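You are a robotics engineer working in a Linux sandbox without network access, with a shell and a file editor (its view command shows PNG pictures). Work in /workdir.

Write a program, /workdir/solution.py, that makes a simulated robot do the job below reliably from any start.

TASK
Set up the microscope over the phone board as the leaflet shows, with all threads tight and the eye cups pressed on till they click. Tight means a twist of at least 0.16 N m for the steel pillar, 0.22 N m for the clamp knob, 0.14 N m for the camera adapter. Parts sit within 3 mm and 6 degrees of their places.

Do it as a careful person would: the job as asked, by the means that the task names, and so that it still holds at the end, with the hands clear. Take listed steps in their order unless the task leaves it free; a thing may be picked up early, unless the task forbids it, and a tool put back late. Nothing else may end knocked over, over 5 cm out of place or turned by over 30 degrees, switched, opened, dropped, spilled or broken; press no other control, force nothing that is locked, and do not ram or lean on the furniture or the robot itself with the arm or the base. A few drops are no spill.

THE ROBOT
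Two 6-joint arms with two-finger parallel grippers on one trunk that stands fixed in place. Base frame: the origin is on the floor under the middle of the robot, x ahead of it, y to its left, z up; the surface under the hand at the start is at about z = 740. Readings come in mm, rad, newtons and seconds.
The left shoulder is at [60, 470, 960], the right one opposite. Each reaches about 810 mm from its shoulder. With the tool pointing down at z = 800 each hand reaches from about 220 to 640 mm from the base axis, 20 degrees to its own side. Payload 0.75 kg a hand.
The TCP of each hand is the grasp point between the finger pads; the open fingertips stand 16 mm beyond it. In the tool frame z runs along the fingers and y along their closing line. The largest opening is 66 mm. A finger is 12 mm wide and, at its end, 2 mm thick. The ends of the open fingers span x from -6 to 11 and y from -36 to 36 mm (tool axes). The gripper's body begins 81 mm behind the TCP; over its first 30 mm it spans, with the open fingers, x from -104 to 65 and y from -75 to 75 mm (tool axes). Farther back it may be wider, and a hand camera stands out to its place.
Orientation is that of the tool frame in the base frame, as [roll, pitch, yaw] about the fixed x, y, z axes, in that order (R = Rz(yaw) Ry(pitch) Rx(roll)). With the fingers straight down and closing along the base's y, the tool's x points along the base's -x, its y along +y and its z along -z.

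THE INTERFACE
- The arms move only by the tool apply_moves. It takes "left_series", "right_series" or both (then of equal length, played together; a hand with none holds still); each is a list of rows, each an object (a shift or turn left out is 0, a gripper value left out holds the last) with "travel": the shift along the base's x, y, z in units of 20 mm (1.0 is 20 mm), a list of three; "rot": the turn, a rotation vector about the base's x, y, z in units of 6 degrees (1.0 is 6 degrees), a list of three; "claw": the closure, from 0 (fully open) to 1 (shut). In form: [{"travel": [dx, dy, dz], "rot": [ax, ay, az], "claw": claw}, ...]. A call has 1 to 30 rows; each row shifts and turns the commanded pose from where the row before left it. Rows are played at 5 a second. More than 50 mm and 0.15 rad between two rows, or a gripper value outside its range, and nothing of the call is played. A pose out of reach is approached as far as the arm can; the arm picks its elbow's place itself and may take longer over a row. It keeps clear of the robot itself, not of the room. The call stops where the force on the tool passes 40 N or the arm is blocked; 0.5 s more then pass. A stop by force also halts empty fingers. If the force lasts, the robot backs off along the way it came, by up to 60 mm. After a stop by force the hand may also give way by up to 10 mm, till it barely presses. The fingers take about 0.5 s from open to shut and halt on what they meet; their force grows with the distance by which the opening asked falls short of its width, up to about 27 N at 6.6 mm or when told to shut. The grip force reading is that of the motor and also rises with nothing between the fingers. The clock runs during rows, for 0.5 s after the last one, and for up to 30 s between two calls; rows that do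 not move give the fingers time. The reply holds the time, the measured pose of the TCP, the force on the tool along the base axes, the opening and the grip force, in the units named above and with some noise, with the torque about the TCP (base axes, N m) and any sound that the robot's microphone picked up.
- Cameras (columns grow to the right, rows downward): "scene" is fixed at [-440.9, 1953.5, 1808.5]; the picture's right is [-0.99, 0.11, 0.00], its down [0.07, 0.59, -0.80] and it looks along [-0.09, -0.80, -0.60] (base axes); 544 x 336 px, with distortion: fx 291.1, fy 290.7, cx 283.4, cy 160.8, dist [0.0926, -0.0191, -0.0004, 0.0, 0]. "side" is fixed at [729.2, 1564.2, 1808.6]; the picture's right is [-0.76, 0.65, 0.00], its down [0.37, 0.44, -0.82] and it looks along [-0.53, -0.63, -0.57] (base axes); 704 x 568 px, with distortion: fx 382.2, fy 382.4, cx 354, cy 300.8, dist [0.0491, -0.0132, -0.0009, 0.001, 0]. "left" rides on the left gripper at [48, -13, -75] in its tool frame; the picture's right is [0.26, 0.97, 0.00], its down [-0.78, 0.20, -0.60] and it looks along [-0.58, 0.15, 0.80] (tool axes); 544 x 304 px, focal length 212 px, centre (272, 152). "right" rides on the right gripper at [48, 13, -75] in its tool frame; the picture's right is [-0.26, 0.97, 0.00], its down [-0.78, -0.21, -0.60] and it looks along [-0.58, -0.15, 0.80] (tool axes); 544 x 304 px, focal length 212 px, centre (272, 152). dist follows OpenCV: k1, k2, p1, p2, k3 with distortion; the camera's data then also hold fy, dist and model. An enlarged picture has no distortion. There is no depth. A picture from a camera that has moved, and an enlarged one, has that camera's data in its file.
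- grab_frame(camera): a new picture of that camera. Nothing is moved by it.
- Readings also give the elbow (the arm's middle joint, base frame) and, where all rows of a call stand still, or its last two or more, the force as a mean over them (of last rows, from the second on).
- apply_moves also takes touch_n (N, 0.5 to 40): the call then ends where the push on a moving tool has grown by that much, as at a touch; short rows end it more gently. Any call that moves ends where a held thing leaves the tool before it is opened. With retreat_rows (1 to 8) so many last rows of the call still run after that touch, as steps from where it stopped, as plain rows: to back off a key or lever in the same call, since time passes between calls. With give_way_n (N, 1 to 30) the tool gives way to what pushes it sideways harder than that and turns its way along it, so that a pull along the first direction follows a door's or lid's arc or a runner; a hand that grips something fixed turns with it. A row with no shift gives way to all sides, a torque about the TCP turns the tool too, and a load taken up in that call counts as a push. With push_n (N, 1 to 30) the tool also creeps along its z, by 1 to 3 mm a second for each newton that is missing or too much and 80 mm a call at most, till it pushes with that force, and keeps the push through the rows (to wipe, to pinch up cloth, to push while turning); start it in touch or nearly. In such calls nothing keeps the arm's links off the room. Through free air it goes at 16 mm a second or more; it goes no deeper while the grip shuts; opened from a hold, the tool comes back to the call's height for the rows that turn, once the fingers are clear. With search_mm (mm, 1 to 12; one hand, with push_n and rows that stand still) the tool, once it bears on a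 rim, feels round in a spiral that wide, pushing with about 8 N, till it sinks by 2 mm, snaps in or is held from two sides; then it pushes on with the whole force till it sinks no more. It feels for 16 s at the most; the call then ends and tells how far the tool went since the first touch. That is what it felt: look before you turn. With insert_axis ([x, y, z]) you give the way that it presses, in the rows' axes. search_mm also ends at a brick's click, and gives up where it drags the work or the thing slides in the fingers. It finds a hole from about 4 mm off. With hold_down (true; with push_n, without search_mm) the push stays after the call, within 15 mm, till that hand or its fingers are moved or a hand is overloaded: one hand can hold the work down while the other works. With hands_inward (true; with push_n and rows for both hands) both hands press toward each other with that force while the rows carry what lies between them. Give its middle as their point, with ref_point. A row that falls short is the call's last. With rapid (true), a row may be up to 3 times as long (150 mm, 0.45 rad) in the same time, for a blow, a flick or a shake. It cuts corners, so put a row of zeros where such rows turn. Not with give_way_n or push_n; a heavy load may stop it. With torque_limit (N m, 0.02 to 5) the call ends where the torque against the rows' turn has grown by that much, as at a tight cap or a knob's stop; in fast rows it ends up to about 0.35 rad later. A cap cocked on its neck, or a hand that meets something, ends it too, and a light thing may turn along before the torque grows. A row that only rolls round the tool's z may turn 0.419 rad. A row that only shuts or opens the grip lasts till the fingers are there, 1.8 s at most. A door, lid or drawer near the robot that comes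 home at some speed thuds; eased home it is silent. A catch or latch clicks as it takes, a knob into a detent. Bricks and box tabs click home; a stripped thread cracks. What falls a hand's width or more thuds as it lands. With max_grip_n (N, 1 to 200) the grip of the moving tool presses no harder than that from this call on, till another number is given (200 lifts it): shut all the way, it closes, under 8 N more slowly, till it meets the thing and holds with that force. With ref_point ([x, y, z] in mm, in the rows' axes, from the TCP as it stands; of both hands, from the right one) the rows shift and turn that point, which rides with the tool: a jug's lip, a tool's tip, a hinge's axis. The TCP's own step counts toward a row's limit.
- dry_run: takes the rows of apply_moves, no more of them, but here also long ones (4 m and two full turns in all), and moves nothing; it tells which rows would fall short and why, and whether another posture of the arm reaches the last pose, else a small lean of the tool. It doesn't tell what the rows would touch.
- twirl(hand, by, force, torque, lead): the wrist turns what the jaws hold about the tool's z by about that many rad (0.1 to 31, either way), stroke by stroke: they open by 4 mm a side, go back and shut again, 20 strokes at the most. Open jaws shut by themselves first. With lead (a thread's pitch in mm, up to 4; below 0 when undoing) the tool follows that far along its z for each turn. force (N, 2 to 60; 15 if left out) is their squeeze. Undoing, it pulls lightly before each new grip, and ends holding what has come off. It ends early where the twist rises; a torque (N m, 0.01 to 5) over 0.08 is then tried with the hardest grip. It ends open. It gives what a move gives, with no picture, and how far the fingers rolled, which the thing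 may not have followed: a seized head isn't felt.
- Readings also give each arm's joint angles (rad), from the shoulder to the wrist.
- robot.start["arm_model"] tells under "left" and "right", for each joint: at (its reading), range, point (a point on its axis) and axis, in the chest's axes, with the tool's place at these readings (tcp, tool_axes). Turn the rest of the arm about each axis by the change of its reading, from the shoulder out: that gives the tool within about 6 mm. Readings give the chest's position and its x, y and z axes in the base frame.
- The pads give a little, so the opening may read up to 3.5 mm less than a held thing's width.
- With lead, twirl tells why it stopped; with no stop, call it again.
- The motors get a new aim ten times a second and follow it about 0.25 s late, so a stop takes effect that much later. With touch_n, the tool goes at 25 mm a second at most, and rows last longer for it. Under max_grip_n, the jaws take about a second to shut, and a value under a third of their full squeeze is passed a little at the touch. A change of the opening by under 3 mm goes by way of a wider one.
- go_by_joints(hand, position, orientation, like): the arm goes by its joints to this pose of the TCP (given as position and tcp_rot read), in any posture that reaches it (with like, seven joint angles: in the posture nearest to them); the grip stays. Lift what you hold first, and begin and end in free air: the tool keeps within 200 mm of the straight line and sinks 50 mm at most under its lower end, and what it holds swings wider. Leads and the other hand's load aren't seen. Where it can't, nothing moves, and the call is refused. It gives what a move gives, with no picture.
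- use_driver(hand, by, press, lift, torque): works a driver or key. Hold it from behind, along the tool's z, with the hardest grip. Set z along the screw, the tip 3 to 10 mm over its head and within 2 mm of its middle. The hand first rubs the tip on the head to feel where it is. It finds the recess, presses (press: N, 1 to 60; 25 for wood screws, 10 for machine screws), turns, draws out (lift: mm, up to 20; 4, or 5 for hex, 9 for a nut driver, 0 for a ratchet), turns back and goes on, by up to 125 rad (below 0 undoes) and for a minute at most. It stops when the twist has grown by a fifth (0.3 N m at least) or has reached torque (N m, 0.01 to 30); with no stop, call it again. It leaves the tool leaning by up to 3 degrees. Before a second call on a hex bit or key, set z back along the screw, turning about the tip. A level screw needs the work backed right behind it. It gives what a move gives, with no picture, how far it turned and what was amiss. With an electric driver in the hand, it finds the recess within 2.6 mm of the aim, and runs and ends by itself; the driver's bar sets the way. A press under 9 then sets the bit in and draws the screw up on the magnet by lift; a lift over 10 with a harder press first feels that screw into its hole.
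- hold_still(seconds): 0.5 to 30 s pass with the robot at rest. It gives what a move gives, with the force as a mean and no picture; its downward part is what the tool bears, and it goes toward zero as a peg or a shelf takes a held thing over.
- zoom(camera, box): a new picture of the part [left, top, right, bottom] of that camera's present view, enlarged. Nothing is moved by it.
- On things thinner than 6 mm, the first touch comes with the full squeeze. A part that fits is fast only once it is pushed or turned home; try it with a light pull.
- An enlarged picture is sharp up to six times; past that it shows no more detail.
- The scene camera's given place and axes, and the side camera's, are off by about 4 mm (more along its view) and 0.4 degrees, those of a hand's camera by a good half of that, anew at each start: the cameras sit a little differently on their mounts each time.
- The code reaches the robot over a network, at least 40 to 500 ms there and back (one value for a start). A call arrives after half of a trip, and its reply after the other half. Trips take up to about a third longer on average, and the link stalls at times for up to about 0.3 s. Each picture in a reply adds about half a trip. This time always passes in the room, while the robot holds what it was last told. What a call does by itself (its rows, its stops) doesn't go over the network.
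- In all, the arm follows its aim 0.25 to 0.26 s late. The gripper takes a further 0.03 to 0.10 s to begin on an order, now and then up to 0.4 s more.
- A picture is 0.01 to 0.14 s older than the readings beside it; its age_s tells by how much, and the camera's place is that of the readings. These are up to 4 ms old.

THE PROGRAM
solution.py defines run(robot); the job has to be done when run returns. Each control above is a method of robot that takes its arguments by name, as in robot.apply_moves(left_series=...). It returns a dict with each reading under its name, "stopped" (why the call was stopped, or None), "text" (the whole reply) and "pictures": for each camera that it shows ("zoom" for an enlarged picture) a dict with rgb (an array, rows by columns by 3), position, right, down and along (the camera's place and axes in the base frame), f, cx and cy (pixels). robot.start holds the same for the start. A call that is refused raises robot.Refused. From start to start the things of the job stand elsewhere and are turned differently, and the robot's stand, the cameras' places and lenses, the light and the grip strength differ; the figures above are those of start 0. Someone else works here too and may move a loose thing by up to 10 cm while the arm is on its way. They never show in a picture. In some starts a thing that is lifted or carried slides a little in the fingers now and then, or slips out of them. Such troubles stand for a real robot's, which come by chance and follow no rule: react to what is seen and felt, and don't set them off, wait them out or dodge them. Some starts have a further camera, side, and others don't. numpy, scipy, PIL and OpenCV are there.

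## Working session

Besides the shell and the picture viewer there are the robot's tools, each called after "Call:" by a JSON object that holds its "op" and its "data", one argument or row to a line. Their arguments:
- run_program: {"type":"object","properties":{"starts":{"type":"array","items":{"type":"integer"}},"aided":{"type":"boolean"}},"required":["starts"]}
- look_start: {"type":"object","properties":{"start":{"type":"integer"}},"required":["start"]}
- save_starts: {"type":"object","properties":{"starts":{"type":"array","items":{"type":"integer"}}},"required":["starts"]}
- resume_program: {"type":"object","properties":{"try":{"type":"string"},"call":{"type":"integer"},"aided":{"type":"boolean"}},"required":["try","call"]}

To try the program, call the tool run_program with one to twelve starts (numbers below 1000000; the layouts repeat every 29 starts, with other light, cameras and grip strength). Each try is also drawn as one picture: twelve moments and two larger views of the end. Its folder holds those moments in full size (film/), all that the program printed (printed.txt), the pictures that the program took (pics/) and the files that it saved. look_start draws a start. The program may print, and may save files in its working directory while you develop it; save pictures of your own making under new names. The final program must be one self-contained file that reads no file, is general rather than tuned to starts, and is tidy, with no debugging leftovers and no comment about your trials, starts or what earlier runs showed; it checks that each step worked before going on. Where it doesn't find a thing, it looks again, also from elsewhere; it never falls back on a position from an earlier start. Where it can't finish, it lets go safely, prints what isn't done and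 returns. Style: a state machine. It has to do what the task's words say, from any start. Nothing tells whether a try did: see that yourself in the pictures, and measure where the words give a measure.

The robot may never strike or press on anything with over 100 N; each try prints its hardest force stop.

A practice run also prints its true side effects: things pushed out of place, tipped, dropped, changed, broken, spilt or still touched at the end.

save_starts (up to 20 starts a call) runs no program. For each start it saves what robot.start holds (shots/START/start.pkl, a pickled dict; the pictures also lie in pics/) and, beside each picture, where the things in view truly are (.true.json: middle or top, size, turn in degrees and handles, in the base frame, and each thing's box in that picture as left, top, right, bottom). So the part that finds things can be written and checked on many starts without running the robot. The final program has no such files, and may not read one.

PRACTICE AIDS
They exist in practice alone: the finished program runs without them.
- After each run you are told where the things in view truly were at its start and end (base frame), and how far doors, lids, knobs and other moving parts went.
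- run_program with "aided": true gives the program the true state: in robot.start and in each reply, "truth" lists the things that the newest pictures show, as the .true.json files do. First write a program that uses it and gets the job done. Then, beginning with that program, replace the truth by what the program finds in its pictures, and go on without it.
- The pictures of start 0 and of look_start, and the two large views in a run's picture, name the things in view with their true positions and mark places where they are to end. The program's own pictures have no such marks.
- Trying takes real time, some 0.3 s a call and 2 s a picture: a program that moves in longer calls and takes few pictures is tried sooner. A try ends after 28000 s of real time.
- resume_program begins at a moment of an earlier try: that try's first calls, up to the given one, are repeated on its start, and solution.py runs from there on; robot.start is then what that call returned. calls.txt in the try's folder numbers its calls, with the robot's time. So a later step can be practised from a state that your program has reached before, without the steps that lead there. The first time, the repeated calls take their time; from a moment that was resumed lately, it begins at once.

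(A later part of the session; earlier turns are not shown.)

```bash
cd /workdir && cat src/90_job.py
```

```text
# --------------------------------------------------------------------------
# The job
# --------------------------------------------------------------------------

class Step:
    """One part of the leaflet: `on` is the number of the step that brings its host, or None for the base."""

    def __init__(self, name, on, seat, rise, **fastening):
        self.name, self.on, self.seat, self.rise, self.fastening = name, on, seat, rise, fastening
        self.thing, self.done, self.fast = None, False, False


def leaflet():
    return [
        Step("stage mat", None, shift(STAGE_X, 0, PLATE), 3),
        Step("phone board", 0, shift(0, 0, 8), 1.2),
        Step("spot lamp", None, shift(STAGE_X, SOCKET_Y, SOCKET_FLOOR) @ turn_z(-90 * DEG), 15.3),
        Step("spot lamp", None, shift(STAGE_X, -SOCKET_Y, SOCKET_FLOOR) @ turn_z(90 * DEG), 15.3),
        Step("steel pillar", None, shift(STUD_X, 0, PLATE), 14.2, catch=6.3, pitch=1.5, twist=0.16),
        Step("red collar", 4, shift(0, 0, 95.3), 64),
        Step("focus arm", 4, shift(0, 0, 120.3), 39),
        Step("brass washer", 4, shift(0, 0, 160.3), 12.7),
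        Step("clamp knob", 4, shift(0, 0, 165.3), 8.5, catch=6.9, pitch=1.25, twist=0.22),
        Step("microscope head", 6, shift(RING_X, 0, -26), 44),
        Step("camera adapter", 9, shift(PORT_X, 0, 110), 8.2, catch=4.2, pitch=1.5, twist=0.14),
        Step("blue camera", 10, shift(0, 0, 14), 20),
        Step("eyepiece", 9, TUBES[0] @ shift(0, 0, -23), 23),
        Step("eyepiece", 9, TUBES[1] @ shift(0, 0, -23), 23),
        Step("eye cup", 12, shift(0, 0, 44), 6, click=True),
        Step("eye cup", 13, shift(0, 0, 44), 6, click=True),
    ]


HEAD, ADAPTER = 9, 10


class Job:
    """A state machine: each state is a method that returns the name of the next one."""

    PATIENCE = 7

    def __init__(self, robot):
        self.rig, self.scene, self.steps = Rig(robot), Scene(), leaflet()
        self.planner, self.hands = Planner(self.rig, self.scene), Hands(self.scene)
        self.state, self.calibration, self.bare, self.step, self.leg = "find_base", None, None, None, None
        self.edges, self.cleared, self.alignments, self.mishaps, self.clicks = None, False, 0, 0, 0

    def run(self):
        while self.state:
            self.advance()

    def advance(self):
        try:
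            self.state = getattr(self, self.state)()
        except Trouble as trouble:
            print(f"In the state '{self.state}': {trouble}.")
            note("TROUBLE", self.state, trouble)  # DEV
            self.mishaps += 1
            if self.mishaps > self.PATIENCE:
                self.state = {"give_up": "finish", "finish": None}.get(self.state, "give_up")
            elif self.leg and self.state != "finish":
                self.state = "recover"

    def find_base(self):
        rig, scene, arm = self.rig, self.scene, self.rig.right
        scene.blocks = [block((185, -900, 700), (900, 900, 915)), block((680, -900, 700), (1000, 900, 1030)),
                        block((-200, -900, 700), (1000, -610, 1600))]
        for each in rig.arms:
            each.sync()
        for spot in ((480, -110), (440, -250), (440, 20), (560, -110)):
            scene.go(arm, self.nearest_view(arm, scene.viewpoints(arm, np.r_[spot, TABLE], 310, 370, OPEN)), OPEN)
            picture = arm.snap()
            start = picture.T
            for _, T, _ in Search([picture], [], np.array([185.0, -700.0])).candidates("base", RESTS["base"], lambda cells: cells[..., 0] < 700, 4):
                self.scene.base, picture.T = Thing("base", T), start
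                self.calibration = Calibration(rig, self.scene.base)
                if self.calibration.learn(arm, picture):
                    return "calibrate"
        raise Trouble("the base was not found")

    @staticmethod
    def nearest_view(arm, postures):
        if not len(postures):
            raise Trouble(f"the {arm.name} arm has nowhere to look from")
        return min(postures, key=lambda q: norm((q - arm.goal) * LEVERS) + 1500 * arm.camera(q)[2, 2])

    def calibrate(self):
        scene, calibration = self.scene, self.calibration
        for arm in self.rig.arms:
            for _ in range(14):
                postures = scene.viewpoints(arm, self.scene.base.middle, 240, 380, OPEN, 55 * DEG)
                scene.go(arm, calibration.most_telling(arm, postures), OPEN)
                calibration.learn(arm, arm.snap(self.scene.base.corners(10 if calibration.count(arm) > 2 else 45)))
                if calibration.count(arm, fingers=True) < 2:
                    calibration.learn_fingers(arm, arm.snap(box=[136, 40, 408, 192]))
                if calibration.count(arm) >= 7:
                    break
            else:
                raise Trouble(f"the {arm.name} arm could not be calibrated")
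            note(arm.name, arm.errors[:6] / DEG, arm.errors[6:12], arm.errors[12:] / DEG, self.scene.base.T[:2, 3], heading(self.scene.base.T) / DEG)  # DEV
        scene.things = [scene.base]
        return "survey"

    def scan(self, cells):
        """Pictures that between them show these cells of the table."""
        pictures, left = [], np.ones(len(cells), bool)
        for arm in sorted(self.rig.arms, key=lambda each: each.parked):
            other = [each for each in self.rig.arms if each is not arm][0]
            own = np.linalg.norm(cells - arm.shoulder, axis=1) < np.linalg.norm(cells - other.shoulder, axis=1) + 60
            lens = self.rig.blank(EYE, finger_bodies(inv(arm.mount()), 0), 152)
            for _ in range(8):
                wanted = cells[left & own]
                if not len(wanted):
                    break
                targets = wanted[self.scene.random.choice(len(wanted), 4)]
                postures = np.vstack([self.scene.viewpoints(arm, t, 280, 400, 0, 45 * DEG, 22 * DEG)[:40] for t in targets])
                shown = [self.shown(lens, arm.camera(q), cells) for q in postures]
                gains = [(s & left).sum() - norm((q - arm.goal) * LEVERS) / 150 for s, q in zip(shown, postures)]
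                if not shown or not (shown[np.argmax(gains)] & left & own).any():
                    break
                self.scene.go(arm, postures[np.argmax(gains)], 0)
                pictures += [arm.snap(box=[u, 0, u + 272, 152]) for u in (0, 272)]
                left &= ~shown[np.argmax(gains)]
                note("scan", arm.name, left.sum(), (left & own).sum())  # DEV
                if (left & own).sum() < 0.02 * len(cells):
                    break
        return pictures

    @staticmethod
    def shown(lens, camera, cells):
        good = np.ones(len(cells), bool)
        for points in (cells, cells + 40 * UP):
            local = apply(inv(camera), points)
            pixels = lens.project(local)
            good &= (local[:, 2] > 50) & lens.inside(pixels, 8) & (lens.sample(lens.clear * 1.0, pixels[:, None] / 2)[:, 0, 0] > 0.9)
        return good & (np.linalg.norm(local, axis=1) < 520) & (unit(camera[:3, 3] - cells)[:, 2] > 0.6)

    def look_for(self, names, where, fallen=False):
        """Scans that part of the table for the named things; returns those found and the search."""
        cells = table_grid(35, (215, -660), (740, 450)).reshape(-1, 3)
        pictures = self.scan(cells[where(cells)])
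        save_survey(pictures)  # DEV
        search = Search(pictures, self.scene.things, self.edges, fallen)
        least = max(0.52 - 0.03 * self.mishaps, 0.43)
        return search.find(names, lambda cells: where(cells) & (cells[..., 0] < 800), least), search

    def survey(self):
        scene = self.scene
        missing = Counter([step.name for step in self.steps] + ["leaflet", "lamp holder"])
        missing -= Counter(thing.name for thing in scene.things)
        found, search = self.look_for(list(missing.elements()), lambda cells: cells[..., 0] > 0)
        scene.things, self.edges = scene.things + found, search.low
        missing -= Counter(thing.name for thing in found)
        if set(missing) & set(HOLDS) or ("leaflet" in missing and not self.mishaps):
            raise Trouble("not yet found: " + ", ".join(missing))
        scene.blocks = search.blocks() + scene.blocks[1:2] * ("leaflet" in missing)
        self.bare = search.cells[cv2.erode(search.bare.astype(np.uint8), np.ones((13, 13))) > 0][::3]
        self.bare, self.mishaps = self.bare[(self.bare[:, :2] > self.edges + 35).all(1)], 0
        note("blocks", [np.r_[b.shape.low[:2], b.shape.high[:2]].astype(int).tolist() for b in self.scene.blocks])  # DEV
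        return "clear"

    def loose(self):
        """The parts that still lie on the table."""
        return [thing for thing in self.scene.things if thing.name in HOLDS and not thing.host]

    def in_the_way(self, thing, built):
        """The part that has to be moved now so that this one can be taken when its turn comes."""
        def cost(obstacles):
            return self.planner.costs(thing, Place(thing.T), obstacles).min()
        names, around = [step.name for step in self.steps], self.scene.obstacles(thing)
        turn, others = names.index(thing.name), [other for other in self.loose() if other is not thing]
        gone = [other for other in others if names.index(other.name) <= turn]
        later = cost([body for body in around if body not in gone] + built[:turn])
        others.sort(key=lambda other: norm(other.middle - thing.middle))
        for k, mover in enumerate([thing] + others[:4] if later > 7 else []):
            if cost([body for body in around if body not in others[:k]]) + 6 < later:
                return mover

    def layout(self):
        """Each step's part where the leaflet has it."""
        built = []
        for step in self.steps:
            built.append(Thing(step.name, (self.scene.base if step.on is None else built[step.on]).T @ step.seat))
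        return built

    def clear(self):
        """Moves parts aside that the growing stand or a neighbour would put out of reach."""
        built = self.layout()
        for thing in self.loose():
            mover = self.in_the_way(thing, built)
            if mover:
                self.step = next(step for step in self.steps if step.name == mover.name and not step.done)
                target = Place(self.step.seat, built[self.step.on] if self.step.on is not None else self.scene.base,
                               self.step.rise)
                away = np.min([np.linalg.norm(self.bare - T[:3, 3], axis=1) for T in (thing.T, built[4].T)], axis=0)
                cost, self.leg = self.planner.plan(mover, Place(mover.T), target, self.bare[away > 190], False)
                if np.isfinite(cost):
                    note(*self.leg.info, "aside for", thing.name)  # DEV
                    return "take"
        self.cleared = True
        return "plan"

    def place_of(self, step):
        host = self.scene.base if step.on is None else self.steps[step.on].thing
        return Place(step.seat, host, step.rise, **step.fastening)

    def plan(self):
        """Chooses the next carry."""
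        steps, self.leg = [step for step in self.steps if not step.done], None
        limit = 1.5 if self.steps[ADAPTER].done and not self.steps[ADAPTER + 1].done else 8.0 if steps else 2.1
        if self.steps[ADAPTER].done and self.alignments < 5 and self.astray() > limit + 0.2 * self.alignments:
            return "align"
        if not steps:
            return "finish"
        if not self.cleared:
            return "clear"
        steps = [step for step in steps if step.name == steps[0].name]
        free = [t for t in self.scene.named(steps[0].name) if not any(t is step.thing for step in self.steps)]
        pairs = [(step, step.thing) for step in steps if step.thing] or list(itertools.product(steps, free))
        ways = [self.way(*pair) for pair in pairs]
        costs = [cost + self.sequel(*pair, pairs) for (cost, _), pair in zip(ways, pairs)]
        self.step = pairs[np.argmin(costs)][0]
        if not np.isfinite(min(costs)):
            raise Trouble(f"no way was found to bring the {self.step.name} to its place")
        self.leg = ways[np.argmin(costs)][1]
        self.step.thing = self.leg.thing
        note(*self.leg.info)  # DEV
        return "seize" if self.engaged(self.step, self.leg.thing) else "take"

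    def way(self, step, thing):
        source = Place(thing.seat, thing.host, step.rise) if thing.host else Place(thing.T)
        return self.planner.plan(thing, source, self.place_of(step), self.bare, self.engaged(step, thing) or None)

    def sequel(self, step, thing, pairs):
        """The cost of bringing a part's twin to the other place, once this one is built in."""
        for other_step, twin in pairs:
            if other_step is not step and twin is not thing:
                last = thing.T
                self.scene.mount(thing, self.place_of(step).host, step.seat)
                cost = self.way(other_step, twin)[0]
                thing.T, thing.host, thing.seat = last, None, None
                return min(cost, 100)
        return 0

    def engaged(self, step, thing):
        """Whether the part has been turned into its thread."""
        if not (thing.host and thing.turned):
            return False
        return thing.turned < 4 * np.pi or offset(step.seat, thing.seat)[2] < self.place_of(step).catch - 1.5

    def take(self):
        self.hands.take(self.leg)
        return "hover"

    def seize(self):
        leg = self.leg
        leg.pick = leg.put
        leg.goal = self.hands.seize(leg) @ inv(leg.thing.seat) @ leg.target.seat @ leg.put
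        leg.arm.held.weight = 0.0
        return "screw"

    def hover(self):
        self.hands.hover(self.leg)
        return "put"

    def put(self):
        leg, self.clicks = self.leg, self.rig.clicks
        if not leg.target.host:
            self.hands.lower(leg)
            return "release"
        self.hands.insert(leg)
        self.scene.mount(leg.thing, leg.target.host, leg.target.seat)
        return "screw" if leg.target.twist else "press" if leg.target.click else "release"

    def screw(self):
        Screwing(self.hands, self.leg).run()
        self.leg.fast = True
        return "release"

    def press(self):
        self.leg.fast = self.hands.press(self.leg, self.clicks)
        return "release"

    def release(self):
        leg = self.leg
        self.hands.let_go(leg)
        if not leg.target.host:
            self.hands.eyes.on_table(leg.arm, leg.thing)
            return "plan"
        self.scene.mount(leg.thing, leg.target.host, leg.target.seat)
        return "check"

    def check(self):
        leg, eyes = self.leg, self.hands.eyes
        picture = leg.arm.snap(leg.thing.corners(25))
        if leg.target.twist or leg.target.click:
            eyes.find_stand(leg.arm)
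        if not self.judge(eyes.on_stand(leg.arm, picture, leg.thing, spread(1.5, 3, 2, 3))[1]):
            raise Trouble(f"the {leg.thing.name} does not seem to sit right")
        return "plan"

    def judge(self, seat):
        """Tells whether the part sits in the leg's place. A step is done once its part sits and is fast."""
        leg, step = self.leg, self.step
        miss = offset(leg.target.seat, seat)
        note("CHECK", leg.thing.name, miss * D6, truth(leg.thing.name)[-1:])  # DEV
        sits = (leg.thing.host is leg.target.host and norm(miss[:2]) < 2.8 and -3 < miss[2] < 1.9
                and norm(miss[3:5]) < 4 * DEG and (abs(miss[5]) < 4.5 * DEG or leg.thing.name in SWIVELS))
        if not sits:
            self.scene.mount(leg.thing, leg.thing.host, seat)
        elif leg.target.seat is step.seat and (leg.fast or leg.target.click or self.mishaps > 3):
            step.done, step.fast, self.mishaps, self.alignments = True, leg.fast, 0, 0
        return sits

    def astray(self):
        """How far the head and its eye cups are from their places over the base, at worst."""
        points = [(0, 0, 0), (RING_X / 3, 0, 0)] + [apply(tube, (0, 0, 32)) for tube in TUBES]
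        misses = apply(self.steps[HEAD].thing.T, points) - apply(self.layout()[HEAD].T, points)
        return np.linalg.norm(misses, axis=1).max()

    def align(self):
        head, self.alignments = self.steps[HEAD], self.alignments + 1
        place = Place(inv(self.scene.base.T) @ self.layout()[HEAD].T, self.scene.base)
        self.leg = self.planner.guide(head.thing, place)
        self.hands.align(self.leg)
        for step in (self.steps[head.on], head):
            self.scene.mount(step.thing, step.thing.host, step.seat)
        self.hands.eyes.find_stand(self.leg.arm)
        note("ALIGNED", self.astray(), np.array([heading(t.T) / DEG for t in (self.scene.base, self.steps[6].thing, head.thing)]), truth("focus arm"), truth("microscope head"))  # DEV
        return "plan"

    def recover(self):
        """Gets the hand clear after a mishap. A part that is still held is tried again, and then put
        down to be taken anew; any other is looked for."""
        leg, hands = self.leg, self.hands
        hands.withdraw(leg)
        if hands.carries(leg):
            hands.eyes.find_stand(leg.arm)
            leg.tries += 1
            if leg.tries > 1:
                self.planner.failures.append((leg.arm, leg.goal @ leg.hold.T @ shift(0, 0, -BACK)))
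                self.leg = self.planner.aside(leg, self.bare)
            return "hover"
        self.planner.failures.append((leg.arm, leg.source.T @ leg.pick @ leg.hold.T @ shift(0, 0, -BACK)))
        return "inspect" if leg.thing.host or norm((leg.thing.middle - self.scene.base.middle)[:2]) < 130 else "seek"

    def inspect(self):
        """Takes a second look at a part that should be on the stand."""
        leg, eyes, last = self.leg, self.hands.eyes, self.leg.thing.T
        eyes.find_stand(leg.arm)
        if leg.thing is self.steps[HEAD].thing and self.steps[HEAD].done:
            return "plan"
        if not leg.thing.host and leg.target.host:
            self.scene.mount(leg.thing, leg.target.host, leg.target.seat)
        for play in (spread(1.5, 3, 2, 3), spread(4, 7, 6, 8)) if leg.thing.host else ():
            with contextlib.suppress(Lost):
                self.judge(eyes.on_stand(leg.arm, eyes.view(leg.arm, [leg.thing], 130, 230, 30), leg.thing, play)[1])
                return "plan"
        self.scene.mount(leg.thing, None, None)
        leg.thing.T = last
        return "seek"

    def seek(self):
        """Looks for a part that was moved or has fallen: round its last place first, then all over the table."""
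        scene, thing = self.scene, self.leg.thing
        last, blocks, things = thing.middle[:2], scene.blocks, scene.things
        top = thing.shape.high[2] if thing.shape.high[2] > 85 else 45
        rest = scene.named("board rest") if thing.name == "phone board" else []
        scene.blocks = blocks + [block((-125, -125, 0), (125, 125, top), shift(*last, TABLE))]
        scene.things = [t for t in things if t is not thing and t not in rest]
        try:
            for reach in (150, 220, 1000):
                found = self.look_for([thing.name], lambda cells: np.linalg.norm(cells[..., :2] - last, axis=-1) < reach,
                                      True)[0]
                if found:
                    thing.T, things, self.cleared = found[0].T, scene.things + [thing] + (found[1:] or rest), False
                    return "plan"
        finally:
            scene.blocks, scene.things = blocks, things
        raise Trouble(f"the {thing.name} was not found again")

    def give_up(self):
        """Puts down what is held, if there is a place for it."""
        if self.leg:
            self.hands.withdraw(self.leg)
            if self.hands.carries(self.leg):
                leg = self.planner.aside(self.leg, self.bare)
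                self.scene.go(leg.arm, leg.arm.solve(leg.tool(20)))
                self.hands.lower(leg)
                self.hands.let_go(leg)
        return "finish"

    def finish(self):
        for arm in self.rig.arms:
            self.scene.park(arm)

    def report(self):
        left = [f"the {step.name} is not in its place" if not step.done else f"the {step.name} may not be fast"
                for step in self.steps if not (step.done and step.fast)]
        if self.steps[ADAPTER].done and self.astray() > 3:
            left.append(f"the head stands {self.astray():.1f} mm off its place")
        print("Not done: " + "; ".join(left) + "." if left else "The microscope is set up.")


def run(robot):
    job = Job(robot)
    job.run()
    job.report()
```

```bash
cd /workdir && cat src/70_plan.py
```

```text
# --------------------------------------------------------------------------
# Planning: how to hold each part, and by which stops it gets to its place
# --------------------------------------------------------------------------

class Hold:
    """A way to hold a part: the tool's pose in the part's frame, and the width between the pads."""

    def __init__(self, point, bite, width, azimuth, tilt, dislike=0.0):
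        pad = (3.6 + 3 * np.sign(tilt) * (bite < 3), 0, TIP - bite)
        self.T = shift(*point) @ turn_z(azimuth * DEG) @ turn_y((180 - tilt) * DEG) @ shift(*-np.array(pad))
        self.point, self.pad, self.width, self.tilt = np.array(point, float), shift(*pad), width, tilt
        self.opening = min(OPEN, width + 18, 1.6 * width)
        self.cost, self.firm = (tilt / (25 if bite < 3 else 70)) ** 2 + 0.6 * (tilt < 0) + dislike, dislike < 2


def holds(name, *ways):
    """Those of the given ways at which the hand fits round the part."""
    every = [Hold(point, bite, width, azimuth, tilt, *more) for point, bite, width, azimuths, tilts, *more in ways
             for azimuth in azimuths for tilt in tilts]

    def fits(hold):
        finger = np.vstack([FINGER_BALLS + (0, width / 2 + 0.6, 0, 0) for width in (hold.width, hold.opening)])
        balls = np.vstack([finger, finger * (1, -1, 1, 1), PALM_BALLS, (48, 0, -80, 28)])
        return (SHAPES[name].distance(apply(hold.T, balls[:, :3])) > balls[:, 3]).all()
    return [hold for hold in every if fits(hold)]


TILTS, STEEP = (-40, -25, -12, 0, 12, 22, 32, 42), (-35, -20, 0, 15, 25, 35, 45, 55)
FALLEN = (-135, -90, -60, -45, 48, 65, 90, 135, 180)
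HOLDS = {name: holds(name, *ways) for name, ways in {
    "stage mat": [((0, 0, 3), 1.5, 56, [90], TILTS)],
    "phone board": [((0, 0, 1.4), 1.2, 26, [90, 270], TILTS)],
    "spot lamp": [((0, 0, 38), 4, 13.8, (68, 78, 90, 102, 112, 248, 258, 270, 282, 292),
                   (-90, -70, -42, 35, 50, 70, 90)),
                  ((0, 0, 28), 3.2, 13.8, (68, 80, 90, 100, 112, 248, 260, 270, 280, 292), (-58, -50, 50, 60)),
                  ((0, 0, 38), 4, 13.8, [*range(-50, 51, 10), *range(130, 231, 10)], (-55, -42, 50, 70)),
                  ((0, 0, 38), 4, 13.8, (75, 90, 105, 255, 270, 285), (-130, -110, 110, 130), 2.0)],
    "steel pillar": [((0, 0, 85), 10, 28, [0], (33, 39, 45, 52)), ((0, 0, 140), 6, 19.9, [0], (0, 30, 55, 63, 70), 2.0),
                     ((0, 0, 70), 6, 28, [0], (-90, -60, 60, 75, 90, 115), 2.0)],
    "red collar": [((0, 0, 12), 7, 36, [0], STEEP), ((0, 0, 12), 5, 36, [0], FALLEN, 2.0)],
    "focus arm": [((-14, 0, 30), 5, 32, [0, 180], TILTS),
                  ((0, 0, 24), 9, 36, [-30, -15, 15, 30, 150, 165, 195, 210], TILTS, 1.9),
                  ((-14, 0, 19), 4, 32, [0, 180], FALLEN, 2.0)]
    + [((-37, y, 22), 7, 30, [90, 270], (-25, 22, 42, 90), 6.0) for y in (27.5, -27.5)],
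    "brass washer": [((0, 0, 2.2), 1.3, 32, [0], TILTS)],
    "clamp knob": [((0, 0, 15.5), 5, 39.6, [0], STEEP), ((0, 0, 16), 4, 39.6, [0], FALLEN, 2.0)],
    "microscope head": [((14, 0, 80), 10, 55.2, [0, 180], TILTS), ((PORT_X, 0, 103.5), 4, 25.8, range(0, 360, 30), TILTS),
                        ((0, 0, 34), 6, 49.6, range(0, 360, 45), (-90, 65, 90), 2.0),
                        ((14, 0, 74), 8, 55.2, [0, 180], FALLEN, 2.0)],
    "camera adapter": [((0, 0, 19), 8, 30, [0], STEEP), ((0, 0, 19), 5, 30, [0], FALLEN, 2.0)],
    "blue camera": [((0, 0, 34), 8, 38, [0], STEEP), ((0, 0, 34), 5, 38, [0], FALLEN, 2.0)],
    "eyepiece": [((0, 0, 33), 7, 30, [0], STEEP), ((0, 0, 33), 5, 30, [0], FALLEN, 2.0)],
    "eye cup": [((0, 0, 12), 3.5, 36, [0], TILTS), ((0, 0, 11), 3.5, 36, [0], FALLEN, 2.0)],
}.items()}
GUIDES = holds("microscope head", ((14, 0, 80), 10, 55.2, [0, 180], TILTS),
               ((PORT_X, 0, 125), 8, 30, range(0, 360, 15), (60, 68, 76, 84), 2.0))
SPIN = 15 * DEG
BACK = 45.0


def symmetries(name):
    turns = np.arange(24) * SPIN if name in ROUND else [0, np.pi] if name == "stage mat" else [0]
    return np.array([turn_z(a) for a in turns])


class Place:
    """Where a part may rest: on the table, or on a host from which it comes free `rise` mm higher.
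    A thread takes it at the height `catch`."""

    def __init__(self, seat, host=None, rise=0.0, catch=0.0, pitch=0.0, twist=0.0, click=False):
        self.seat, self.host, self.rise = seat, host, rise
        self.catch, self.pitch, self.twist, self.click = catch, pitch, twist, click

    @property
    def T(self):
        return self.host.T @ self.seat if self.host else self.seat

    @property
    def shallow(self):
        return self.rise < 4

    def lifted(self, height):
        """The change of pose that draws a part off this place."""
        return pose(p=height * (self.T[:3, 2] if self.host else UP))


class Leg:
    """One carry. `pick` and `put` are the turns about its own axis at which the part is met."""

    def __init__(self, thing, arm, hold, source, pick, target, put):
        self.thing, self.arm, self.hold = thing, arm, hold
        self.source, self.pick, self.target, self.put = source, pick, target, put
        self.goal, self.tries, self.fast = target.T @ put, 0, not (target.twist or target.click)

    def tool(self, height, side=(0, 0)):
        """The tool's pose that has the held part so far off its goal."""
        return self.goal @ shift(*side, height) @ inv(self.arm.held.T)

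    def foot(self, tool=None):
        """Where the held part is, seen from its goal."""
        return (inv(self.goal) @ (self.arm.tool() if tool is None else tool) @ self.arm.held.T)[:3, 3]

    def comply(self):
        """Moves the goal most of the way to where the place has pushed and tilted the part."""
        level = shift(0, 0, self.foot()[2])
        miss = offset(self.goal @ level, self.arm.tool() @ self.arm.held.T)
        self.goal = self.goal @ level @ nudge(miss * (0.6, 0.6, 0, 0.3, 0.3, 0)) @ inv(level)


def swings(scene, arm, thing, hold, seat, catch):
    """From each of 72 turns round a thread's axis: how far the hand can swing clockwise, and how far back."""
    turns, free = np.array([turn_z(k * SPIN / 3) for k in range(72)]), np.ones(72, bool)
    for height in (0, catch):
        q = arm.solve(seat @ shift(0, 0, height) @ turns @ hold.T)
        free &= (leeway(q) > 0.12) & (abs(q - np.roll(q, 1, 0)).max(1) < 0.45)
        free &= scene.gaps(*arm.balls(q, hold.opening), scene.obstacles(thing)).min(0) > 2
    return [np.cumprod([np.roll(free, way * k) for k in range(1, 37)], axis=0).sum(0) * SPIN / 3 for way in (1, -1)]


class Planner:
    STOP = 5.0

    def __init__(self, rig, scene):
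        self.arms, self.scene, self.failures = rig.arms, scene, []

    def awkwardness(self, arm, tools, opening, obstacles):
        """A cost for each row of tool poses; infinite where one is out of reach or in the way of something."""
        q = arm.solve(tools)
        free = leeway(q).min(1)
        cost = np.where((free > 0.06) & (abs(np.diff(q, axis=1)).max((1, 2)) < 1.3), 4 * np.exp(-abs(free) / 0.13), np.inf)
        good = np.isfinite(cost)
        if good.any():
            gaps = self.scene.gaps(*arm.balls(q[good].reshape(-1, 6), opening), obstacles)
            gaps = gaps.reshape(len(gaps), good.sum(), -1).min(2)
            cost[good] += np.where(gaps > -2, 3 * np.exp(-np.maximum(gaps, 0) / 6) - 4 * np.minimum(gaps, 0), np.inf).sum(0)
        for failed, T in self.failures:
            cost += 6 * (failed is arm) * (abs(tools[:, 0] - T) * (1, 1, 1, 0.015) < 0.3).all((1, 2))
        return cost

    def costs(self, thing, place, obstacles=None, options=None):
        """The cost of meeting the part at a place, for each arm, hold and symmetry."""
        obstacles = obstacles or self.scene.obstacles(thing)
        options, turns = options or HOLDS[thing.name], symmetries(thing.name)
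        tools = place.T @ turns @ np.array([hold.T for hold in options])[:, None]
        tools = np.stack([tools @ shift(0, 0, -BACK), tools, place.lifted(place.rise + 25) @ tools], 2)
        costs = np.zeros((len(self.arms),) + tools.shape[:2])
        for opening in {hold.opening for hold in options}:
            same = np.array([hold.opening == opening for hold in options])
            for k, arm in enumerate(self.arms):
                cost = self.awkwardness(arm, tools[same].reshape(-1, 3, 4, 4), opening, obstacles)
                costs[k, same] = cost.reshape(-1, len(turns))
        return costs

    def ends(self, thing, target):
        """Like costs, but for building the part in: that takes a firm hold, and room to swing for a thread."""
        costs = self.costs(thing, target) + np.array([0, 2.0])[:, None, None]
        costs[:, [not hold.firm for hold in HOLDS[thing.name]]] = np.inf
        for k, h in zip(*np.nonzero(np.isfinite(costs.min(2)) & bool(target.twist))):
            swing = swings(self.scene, self.arms[k], thing, HOLDS[thing.name][h], target.T, target.catch)[0][::3]
            costs[k, h] += np.where(swing < 40 * DEG, np.inf, 12 / np.clip(swing, 0.1, 3) - 4)
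        return costs

    def aside(self, leg, bare):
        """A leg that takes the held part to the handiest free spot on the table."""
        actual, k = copy.copy(leg.hold), self.arms.index(leg.arm)
        actual.T = inv(leg.arm.held.T)
        places = [place for place in self.stops(leg.thing, bare, [leg.arm], leg.thing.name in ROUND) if not place.host]
        costs = np.array([self.costs(leg.thing, place, options=[actual])[k, 0] for place in places])
        if not np.isfinite(costs).any():
            raise Trouble(f"there is nowhere to put the {leg.thing.name} down")
        stop, turn = np.unravel_index(costs.argmin(), costs.shape)
        return Leg(leg.thing, leg.arm, leg.hold, leg.source, leg.pick, places[stop], symmetries(leg.thing.name)[turn])

    def guide(self, head, target):
        """The handiest way to grip the mounted head and move it to its place."""
        def cost(way):
            arm, hold = way
            tools = np.array([[head.T @ hold.T @ shift(0, 0, -back) for back in (BACK, BACK / 2, 0)]])
            return self.awkwardness(arm, tools, hold.opening, self.scene.obstacles(head))[0] + hold.cost
        arm, hold = min(itertools.product(self.arms, GUIDES), key=cost)
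        if not np.isfinite(cost((arm, hold))):
            raise Trouble("the head cannot be gripped")
        note("guide", arm.name, hold.width, hold.tilt, GUIDES.index(hold), cost((arm, hold)))  # DEV
        return Leg(head, arm, hold, Place(head.seat, head.host), EYE, target, EYE)

    def stops(self, thing, bare, arms, wide=False):
        """Places where the part may be put down on its way, in reach of the given arms; a `wide` choice
        has more of them, and tighter ones."""
        count, least = (24, 10) if wide else (12 if thing.name in ROUND else 7, 16)
        rest = LYING[int(thing.T[2, 1] < 0)] if thing.name == "spot lamp" else EYE
        turns = [0] if thing.name in ROUND else range(0, 180 if thing.name == "stage mat" else 360, 30)
        rests = resting(thing.name, [rest], turns)
        if thing.name in ROUND and thing.T[2, 2] < 0.5:
            rests = np.vstack([rests, resting(thing.name, filter(lying, toppled(thing.name)), range(0, 360, 45))])
        reach = np.max([np.linalg.norm(bare - arm.shoulder, axis=1) for arm in arms], axis=0)
        bare, reach = bare[reach < 730], reach[reach < 730]
        patches, others = thing.shape.patches[::5, :3], self.scene.obstacles(thing)
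        room = np.array([self.scene.gaps(bare[:, None] + apply(T, patches), 0.0, others)[1:].min(0, initial=Scene.FAR)
                         for T in rests])
        merit = np.minimum(room.max(0), 40) - 0.15 * abs(reach - 520) - 0.5 * np.maximum(280 - bare[:, 0], 0)
        merit[room.max(0) < least] = -np.inf
        places = []
        for _ in range(count):
            if merit.max(initial=-np.inf) > -np.inf:
                k = merit.argmax()
                merit[np.linalg.norm(bare - bare[k], axis=1) < 45] = -np.inf
                places += [Place(pose(p=bare[k]) @ T) for T in rests[room[:, k] >= least]]
        if thing.name == "spot lamp":
            base = self.scene.base
            for y in (SOCKET_Y, -SOCKET_Y):
                seat = shift(STAGE_X, y, SOCKET_FLOOR)
                if not any(t.host is base and t is not thing and norm(t.seat[:3, 3] - seat[:3, 3]) < 5
                           for t in self.scene.things):
                    places += [Place(seat @ turn_z(a * np.pi / 2), base, 15.3) for a in range(4)]
        return places

    def plan(self, thing, source, target, bare, direct=None, wide=False):
        """The cost and the first leg of the cheapest way from the source to the target.
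        `direct` says whether the part must, or must not, get there in one carry."""
        own = np.array([hold.cost for hold in HOLDS[thing.name]]) + np.array([[0.0], [0.3]])
        at_source, at_target = self.costs(thing, source), self.ends(thing, target)
        picks, puts = at_source.min(2) + own, at_target.min(2) + own
        places, costs = [target], [at_target]
        roundabout = (picks + puts - own).min() > puts.min() + self.STOP + 2
        if np.isfinite(picks.min()) and not direct and (roundabout or direct is False):
            arms = [self.arms[ends.min(1).argmin()] for ends in (picks, puts)]
            places += self.stops(thing, bare, arms, wide) + (self.stops(thing, bare, arms[1:]) if wide else [])
            costs += [self.costs(thing, place) + 2.0 * bool(place.host) for place in places[1:]]
        least = np.array([cost.min(2) for cost in costs]).reshape(len(places), -1)
        hops = np.array([(row + least + own.ravel()).min(1) for row in least]) + self.STOP
        onward = np.r_[0, np.full(len(places) - 1, np.inf)]
        for _ in range(3):
            onward = np.minimum(onward, (hops + onward).min(1))
        totals = picks.ravel() + least + onward[:, None]
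        if direct is False:
            totals[0] = np.inf
        if totals.min() > 30 and not (direct or wide):
            return self.plan(thing, source, target, bare, direct, True)
        stop, way = np.unravel_index(totals.argmin(), totals.shape)
        k, h = np.unravel_index(way, own.shape)
        turns = symmetries(thing.name)
        leg = Leg(thing, self.arms[k], HOLDS[thing.name][h], source, turns[at_source[k, h].argmin()],
                  places[stop], turns[costs[stop][k, h].argmin()])
        leg.info = ("plan", thing.name, self.arms[k].name, "tilt", HOLDS[thing.name][h].tilt, "hold", h, "total", totals.min(), "pick", at_source[k, h].min(), "put", costs[stop][k, h].min(), "stop", stop, places[stop].T[:3, 3])  # DEV
        return totals.min(), leg
```

```bash
cd /workdir && cat src/25_parts.py src/50_scene.py
```

```text
# --------------------------------------------------------------------------
# The kit. Each part's frame is at the foot of its axis, turned as the
# leaflet shows it built in, with the operator toward -x.
# --------------------------------------------------------------------------

PLATE, STAGE_X, STUD_X, SOCKET_Y, SOCKET_FLOOR = 18.0, -15.0, 75.0, 66.0, 18.7
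RING_X, PORT_X = -90.0, 12.4
TUBES = [shift(-42.6, y, 119.4) @ turn_y(-35 * DEG) for y in (31.2, -31.2)]
LAMP_HEAD = shift(0, 0, 69.3) @ turn_y(125 * DEG)


def add_rims(shape, frame, x, y, width, height, length, colour, weight):
    for side in (frame, frame @ turn_z(np.pi)):
        shape.box((-x - width, y, 0), (x + width, y + width, height), colour, side, weight=weight, foot=1)
        for edge in (-x - width, x):
            shape.box((edge, y - length, 0), (edge + width, y, height), colour, side, weight=weight, foot=1,
                      hidden=(1,))


def add_socket(shape, frame, outer, inner, height, colour):
    shape.box((-outer, -outer, 0), (outer, outer, height), colour, frame, foot=1)
    shape.solids.pop()
    for side in range(4):
        T = frame @ turn_z(side * np.pi / 2)
        shape.hull(list(itertools.product((inner, outer), (-outer, outer), (0, height))), colour, T)


def base_shape():
    s = Shape(2.0).box((-107.5, -85, 0), (107.5, 85, PLATE), WHITE, corner=14, fillet=2, foot=0.2)
    add_rims(s, shift(STAGE_X, 0, PLATE), 28.7, 44.8, 3.0, 3.0, 22.6, BLACK, 0.6)
    for y in (SOCKET_Y, -SOCKET_Y):
        add_socket(s, shift(STAGE_X, y, PLATE), 9.1, 5.2, 16.0, BLACK)
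    return s.lathe([(5, PLATE, PLATE + 11.7, METAL, 0, 1), (3.9, PLATE + 11.7, PLATE + 14.2, METAL)], shift(STUD_X, 0, 0), weight=0.5)


def mat_shape():
    s = Shape().box((-28, -44, 0), (28, 44, 8), CYAN, corner=3.8, fillet=0.6, foot=0.6)
    add_rims(s, shift(0, 0, 8), 13.6, 29.6, 2.0, 1.2, 13, CYAN, 0.15)
    return s


def board_shape():
    s = Shape(1.2).box((-13, -29, 0), (13, 29, 3.2), GREEN, corner=1.5, foot=0.8)
    s.box((-11, 3.1, 3.2), (11, 25.3, 4.6), METAL, foot=1)
    return s.box((-6, -14, 3.2), (6, -2, 4.2), BLACK, weight=0.6)


def lamp_shape():
    s = Shape(1.0).box((-5, -5, 0), (5, 5, 19.3), METAL, fillet=0.2, foot=1)
    s.lathe([(6.9, 19.3, 67, BLACK)], foot=1).lathe([(10, -8.7, 17.4, BLACK, 4.5, 0.5)], LAMP_HEAD, foot=1)
    return s.mark(LAMP_HEAD, 8.5, 17.4, WHITE)


def arm_shape():
    s = Shape().lathe([(18, 0, 40, WHITE)], bore=10.2).lathe([(33.1, 0, 18, WHITE)], shift(RING_X, 0, 0), bore=25.1)
    s.box((-56, -16, 0), (-13, 16, 38), WHITE, fillet=2, weight=0.6)
    s.box((-64, -12, 0), (-55, 12, 17.9), WHITE, weight=0)
    for side in (1, -1):
        s.lathe([(15, 20, 34.7, BLACK, 1, 1)], shift(-37, 0, 20) @ turn_x(side * np.pi / 2), foot=1)
    return s


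def head_shape():
    s = Shape().lathe([(24.8, 0, 44, BLACK, 2, 0), (29, 44, 52, WHITE)])
    s.hull([(x, side * y, z) for side in (1, -1) for x, y, z in (
        (26.5, 24, 55), (26.5, 24, 92.4), (-10, 24, 92.4), (-10, 24, 55), (-19.6, 14, 55), (-19.6, 14, 92.4))],
        WHITE, fillet=3.6, weight=0.3)
    s.lathe([(12.9, 96, 110, BLACK), (5, 110, 115.7, METAL), (3.9, 115.7, 118.2, METAL)], shift(PORT_X, 0, 0))
    for tube in TUBES:
        s.lathe([(16, -59.5, -23.8, WHITE, 2, 0), (14.45, -23.8, 0, BLACK)], tube, bore=11.8, floor=-23)
    return s


def holder_shape():
    s = Shape(2.0).box((-20, -50, 0), (20, 50, 4), GREY, fillet=0.5)
    for y in (30, -30):
        add_socket(s, shift(0, y, 4), 9, 5.4, 14, GREY)
    return s


def leaflet_shape():
    return Shape(6.0).box((0, -210, 0), (4, 210, 297), WHITE, turn_y(27.5 * DEG), foot=1)


SHAPES = {name: shape.done() for name, shape in {
    "base": base_shape(),
    "stage mat": mat_shape(),
    "phone board": board_shape(),
    "spot lamp": lamp_shape(),
    "steel pillar": Shape().lathe([(20, 0, 8, METAL), (14, 8, 95.3, METAL), (9.95, 95.3, 159.3, METAL, 0, 1.3),
                                   (3.9, 159.3, 170.3, METAL), (3.1, 170.3, 173, METAL)]),
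    "red collar": Shape(1.2).lathe([(18, 0, 25, RED)], bore=10.3),
    "focus arm": arm_shape(),
    "brass washer": Shape(1.2).lathe([(16, 0, 5, YELLOW)], bore=4.7),
    "clamp knob": Shape(1.2).lathe([(9.8, 0, 10.2, BLACK), (19.8, 10.2, 22, BLACK, 1.3, 1.3)]),
    "microscope head": head_shape(),
    "camera adapter": Shape(1.2).lathe([(15, 0, 34, METAL)], bore=11.8, floor=14),
    "blue camera": Shape(1.2).lathe([(11.6, 0, 19, METAL, 2.5), (19, 19, 54, BLUE, 2, 2)]).mark(EYE, 14, 54, BLACK),
    "eyepiece": Shape(1.2).lathe([(11.6, 0, 21.5, METAL, 2.7), (15, 21.5, 35.7, BLACK, 1), (15, 35.7, 37.9, WHITE),
                                  (15, 37.9, 44, BLACK, 0, 0.5), (12.9, 44, 50, BLACK, 0, 1)]).mark(EYE, 9, 50, BLUE),
    "eye cup": Shape(1.2).lathe([(16.55, 0, 9, BLACK), (18, 9, 16, BLACK)], bore=13.25),
    "board rest": Shape(2.0).box((-30, -40, 0), (30, 40, 5.2), WHITE, corner=6, fillet=0.7).box(
        (-7, -20, 5.2), (7, 20, 12), BLACK, weight=0.5),
    "lamp holder": holder_shape(),
    "leaflet": leaflet_shape(),
}.items()}
PLAY = {"stage mat": spread(0.5, 0.2, 0.2, 0.8), "phone board": spread(0.8, 0.3, 0.3, 1.5),
        "spot lamp": spread(0.3, 0.3, 1, 1.5), "focus arm": spread(0.25, 0.3, 0.35, 1.5),
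        "brass washer": spread(0.9, 0.3, 0.4, 0.01), "microscope head": spread(0.3, 0.4, 0.4, 2)}
SWIVELS = ("focus arm", "microscope head")
WEIGHTS = {"steel pillar": 7.5, "focus arm": 2.0, "microscope head": 4.0, "blue camera": 0.8}


# --------------------------------------------------------------------------
# The gripper, in the tool frame
# --------------------------------------------------------------------------

OPEN, TIP = 66.0, 16.0
FINGER_SECTIONS = [(TIP, -1.3, 8.6, 0, 1.3), (-16, -12.3, 14.9, 2.8, 15.9), (-42, -21, 21, 5.1, 24),
                   (-48, -21, 29, 6, 23), (-58, -21, 29.5, 7, 23), (-81, -21, 22, 8, 21)]


def finger_shape(side):
    """The +y or -y finger when shut, from its cross-sections (z, x from, x to, y from, y to).
    Only the three edges of its end that a camera sees against the table are kept."""
    s = Shape(1.0)
    for sections, weight in ((FINGER_SECTIONS[:2], 1), (FINGER_SECTIONS[1:3], 0), (FINGER_SECTIONS[2:], 0)):
        s.hull([(x, side * y, z) for z, *spans in sections for x in spans[:2] for y in spans[2:]], BLACK, weight=weight)
    edges = s.done().edges
    x, y, z = ((edges[:, 6:9] + edges[:, 9:12]) * (1, side, 1)).T
    s.edges = edges[(edges[:, 2] > -15.5) & (((y < -0.5) & ((z > 0.7) | (x < -0.5))) | ((y > 0.5) & (x > 0.5)))]
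    return s


FINGERS = {side: finger_shape(side) for side in (1, -1)}


def finger_bodies(tool, opening):
    return [Body(shape, tool @ shift(0, side * opening / 2, 0), margin=1.0) for side, shape in FINGERS.items()]


def finger_balls():
    """Balls (x, y, z, radius) that fill the +y finger when shut."""
    balls, sections = [], np.array(FINGER_SECTIONS[::-1])
    for z in (14.8, 11.5, 7, 1, -6, -14, -24, -36, -50, -68):
        low, high, inner, outer = (np.interp(z, sections[:, 0], column) for column in sections.T[1:])
        radius = (outer - inner) / 2 + 0.2
        count = max(2, int((high - low) / (2 * radius + 2) + 0.8))
        balls += [(x, inner + radius, z, radius) for x in np.linspace(low + 0.8 * radius, high - 0.8 * radius, count)]
    return np.array(balls)


FINGER_BALLS = finger_balls()
PALM_BALLS = np.array([(x, y, -96, 21) for x in (-10, 12) for y in np.linspace(-60, 60, 7)]
                      + [(0, 0, -125, 33), (0, 0, -160, 37), (-45, 0, -135, 25), (-80, 0, -122, 33)], float)
FOREARM_BALLS = np.array([(0, 0, z, 45) for z in np.linspace(0, 300, 7)])


# --------------------------------------------------------------------------
# The scene: what stands where, and ways through it
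# --------------------------------------------------------------------------

class Thing(Body):
    """A part of the kit or another known thing. Once mounted, it has the pose `seat` on its `host`."""

    def __init__(self, name, T):
        super().__init__(SHAPES[name], T)
        self.name, self.host, self.seat = name, None, None
        self.turned, self.twists = 0.0, []

    def chain(self):
        return [self] + (self.host.chain() if self.host else [])


def block(low, high, T=EYE):
    """A space that the arms keep out of."""
    return Body(Shape(1e4).box(low, high, GREY).done(), T)


class Scene:
    FAR = 50.0

    def __init__(self):
        self.base, self.things, self.blocks = None, [], []
        self.trunk = block((-300, -560, 0), (180, 560, 832))
        for y in (470, -470):
            self.trunk.shape.lathe([(100, 832, 940, GREY)], shift(60, y, 0))
        self.random = np.random.default_rng(1)

    def named(self, name):
        return [thing for thing in self.things if thing.name == name]

    def mount(self, thing, host, seat):
        thing.host, thing.seat = host, seat
        for each in sorted(self.things, key=lambda t: len(t.chain())):
            if each.host:
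                each.T = each.host.T @ each.seat

    def stand(self):
        """The base and all that is mounted on it, hosts first."""
        return sorted((t for t in self.things if t.chain()[-1] is self.base), key=lambda t: len(t.chain()))

    def follow(self, thing, change):
        """Lets a part of the stand take as much of a small change as its seat allows."""
        slides = thing.name in ("base", "stage mat", "phone board", "brass washer")
        step = nudge(change * (slides, slides, 0, 0, 0, thing.name not in ROUND))
        thing.T = thing.T @ step
        self.mount(thing, thing.host, thing.host and thing.seat @ step)

    def slide(self, change, point, share):
        """Moves the base over the table by a share of what a change of pose does at a point."""
        moved = pose(p=point + share * (apply(change, point) - point) * (1, 1, 0))
        moved = moved @ turn_z(share * heading(change)) @ pose(p=-point)
        self.base.T = moved @ self.base.T
        self.mount(self.base, None, None)

    def obstacles(self, *without):
        return [self.trunk] + self.blocks + [t for t in self.things if not any(t is w for w in without)]

    def gaps(self, middles, radii, bodies):
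        """The least distance of each row of balls to the table and to each of the bodies."""
        radii = np.broadcast_to(radii, middles.shape[:-1])
        gaps = [(middles[..., 2] - radii).min(-1) - TABLE]
        low, high = middles.min((0, 1)) - radii.max() - self.FAR, middles.max((0, 1)) + radii.max() + self.FAR
        for body in bodies:
            if norm(body.middle - np.clip(body.middle, low, high)) < body.shape.size:
                near = ((middles - body.middle) ** 2).sum(-1) < (body.shape.size + radii + self.FAR) ** 2
                gap = np.full(radii.shape, self.FAR)
                gap[near] = body.shape.distance(apply(inv(body.T), middles[near])) - radii[near]
                gaps.append(gap.min(-1))
        return np.minimum(gaps, self.FAR)

    def room(self, arm, postures, opening=None):
        """For each posture, the free space round the arm and what it holds."""
        load = arm.held and arm.held.balls()
        middles, radii = arm.balls(np.atleast_2d(postures), arm.opening if opening is None else opening, load)
        return self.gaps(middles, radii, self.obstacles(arm.held and arm.held.thing)).min(0)

    def route(self, arm, target, opening=None, margin=22.0):
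        """Corners of a free way in joint space from where the arm is to the target."""
        start, opening = arm.goal, max(arm.opening, opening or 0)
        ends = np.array([start, target])
        tight = self.room(arm, ends, opening) - 1.5

        def length(a, b):
            return np.linalg.norm((a - b) * LEVERS, axis=-1)

        def free(a, b):
            way = np.linspace(a, b, int(length(a, b) / 12) + 2)
            need = np.minimum((tight + growth * length(way[:, None], ends)).min(1), margin)
            return all((self.room(arm, way[part], opening) > need[part]).all()
                       for part in (slice(2, None, 6), slice(None)) if len(way[part]))

        def near(q, reach):
            steps = self.random.normal(size=(14, 6)) * (0.4, 0.4, 0.5, 0.5, 0.5, 0.5) + (0, -0.7, 0, 0, 0, 0)
            exits = arm.solve(np.array([arm.tool(q) @ shift(0, 0, -250 * reach), shift(0, 0, 250 * reach) @ arm.tool(q)]))
            options = np.vstack([exits[abs(exits - q).max(1) < 1], q + reach * steps])
            return [v for v in np.clip(options, LOWEST + 0.1, HIGHEST - 0.1) if free(q, v)]

        for growth in (0.12, 0.05, 0.01):
            if free(start, target):
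                return [target]
            firsts, lasts, tried = [start], [target], {(0, 0)}
            for reach in (0.15, 0.3, 0.5, 0.8, 0.4, 1.1):
                firsts, lasts = firsts + near(start, reach), lasts + near(target, reach)
                pairs = sorted(set(itertools.product(range(len(firsts)), range(len(lasts)))) - tried,
                               key=lambda p: (length(start, firsts[p[0]]) + length(firsts[p[0]], lasts[p[1]])
                                              + length(lasts[p[1]], target)))
                for i, j in pairs[::max(1, len(pairs) // 40)]:
                    tried.add((i, j))
                    if free(firsts[i], lasts[j]):
                        return [firsts[i]] * (i > 0) + [lasts[j]] * (j > 0) + [target]
        raise Trouble(f"there is no free way for the {arm.name} arm")

    def go(self, arm, target, opening=None):
        """Takes the arm to a posture, once the other one is out of the way."""
        for other in arm.rig.arms:
            if other is not arm:
                self.park(other)
        arm.parked = False
        arm.travel(self.route(arm, target, opening), opening=opening)
        arm.sync()

    def park(self, arm):
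        if not arm.parked:
            arm.travel(self.route(arm, arm.home))
            arm.sync()
            arm.parked = True

    def viewpoints(self, arm, point, near, far, opening, slant=50 * DEG, above=8 * DEG, margin=22.0):
        """Free postures from which the hand's camera has the point a little above its picture's middle."""
        count, draw = 4000, self.random.uniform
        angles = np.c_[draw(-np.pi, np.pi, count), np.pi - slant * np.sqrt(draw(0, 1, count)), draw(-np.pi, np.pi, count)]
        cameras = np.tile(EYE, (count, 1, 1))
        cameras[:, :3, :3] = Rotation.from_euler("ZYZ", angles).as_matrix()
        cameras[:, :3, 3] = point - cameras[:, :3, 2] * draw(near, far, (count, 1))
        postures = arm.solve(cameras @ turn_x(-above) @ inv(arm.mount()))
        postures = postures[(leeway(postures) > 0.2) & (abs(postures[:, 3]) < 1.9) & (postures[:, 4] < 1.7)][:400]
        return postures[self.room(arm, postures, opening) > margin] if len(postures) else postures
```

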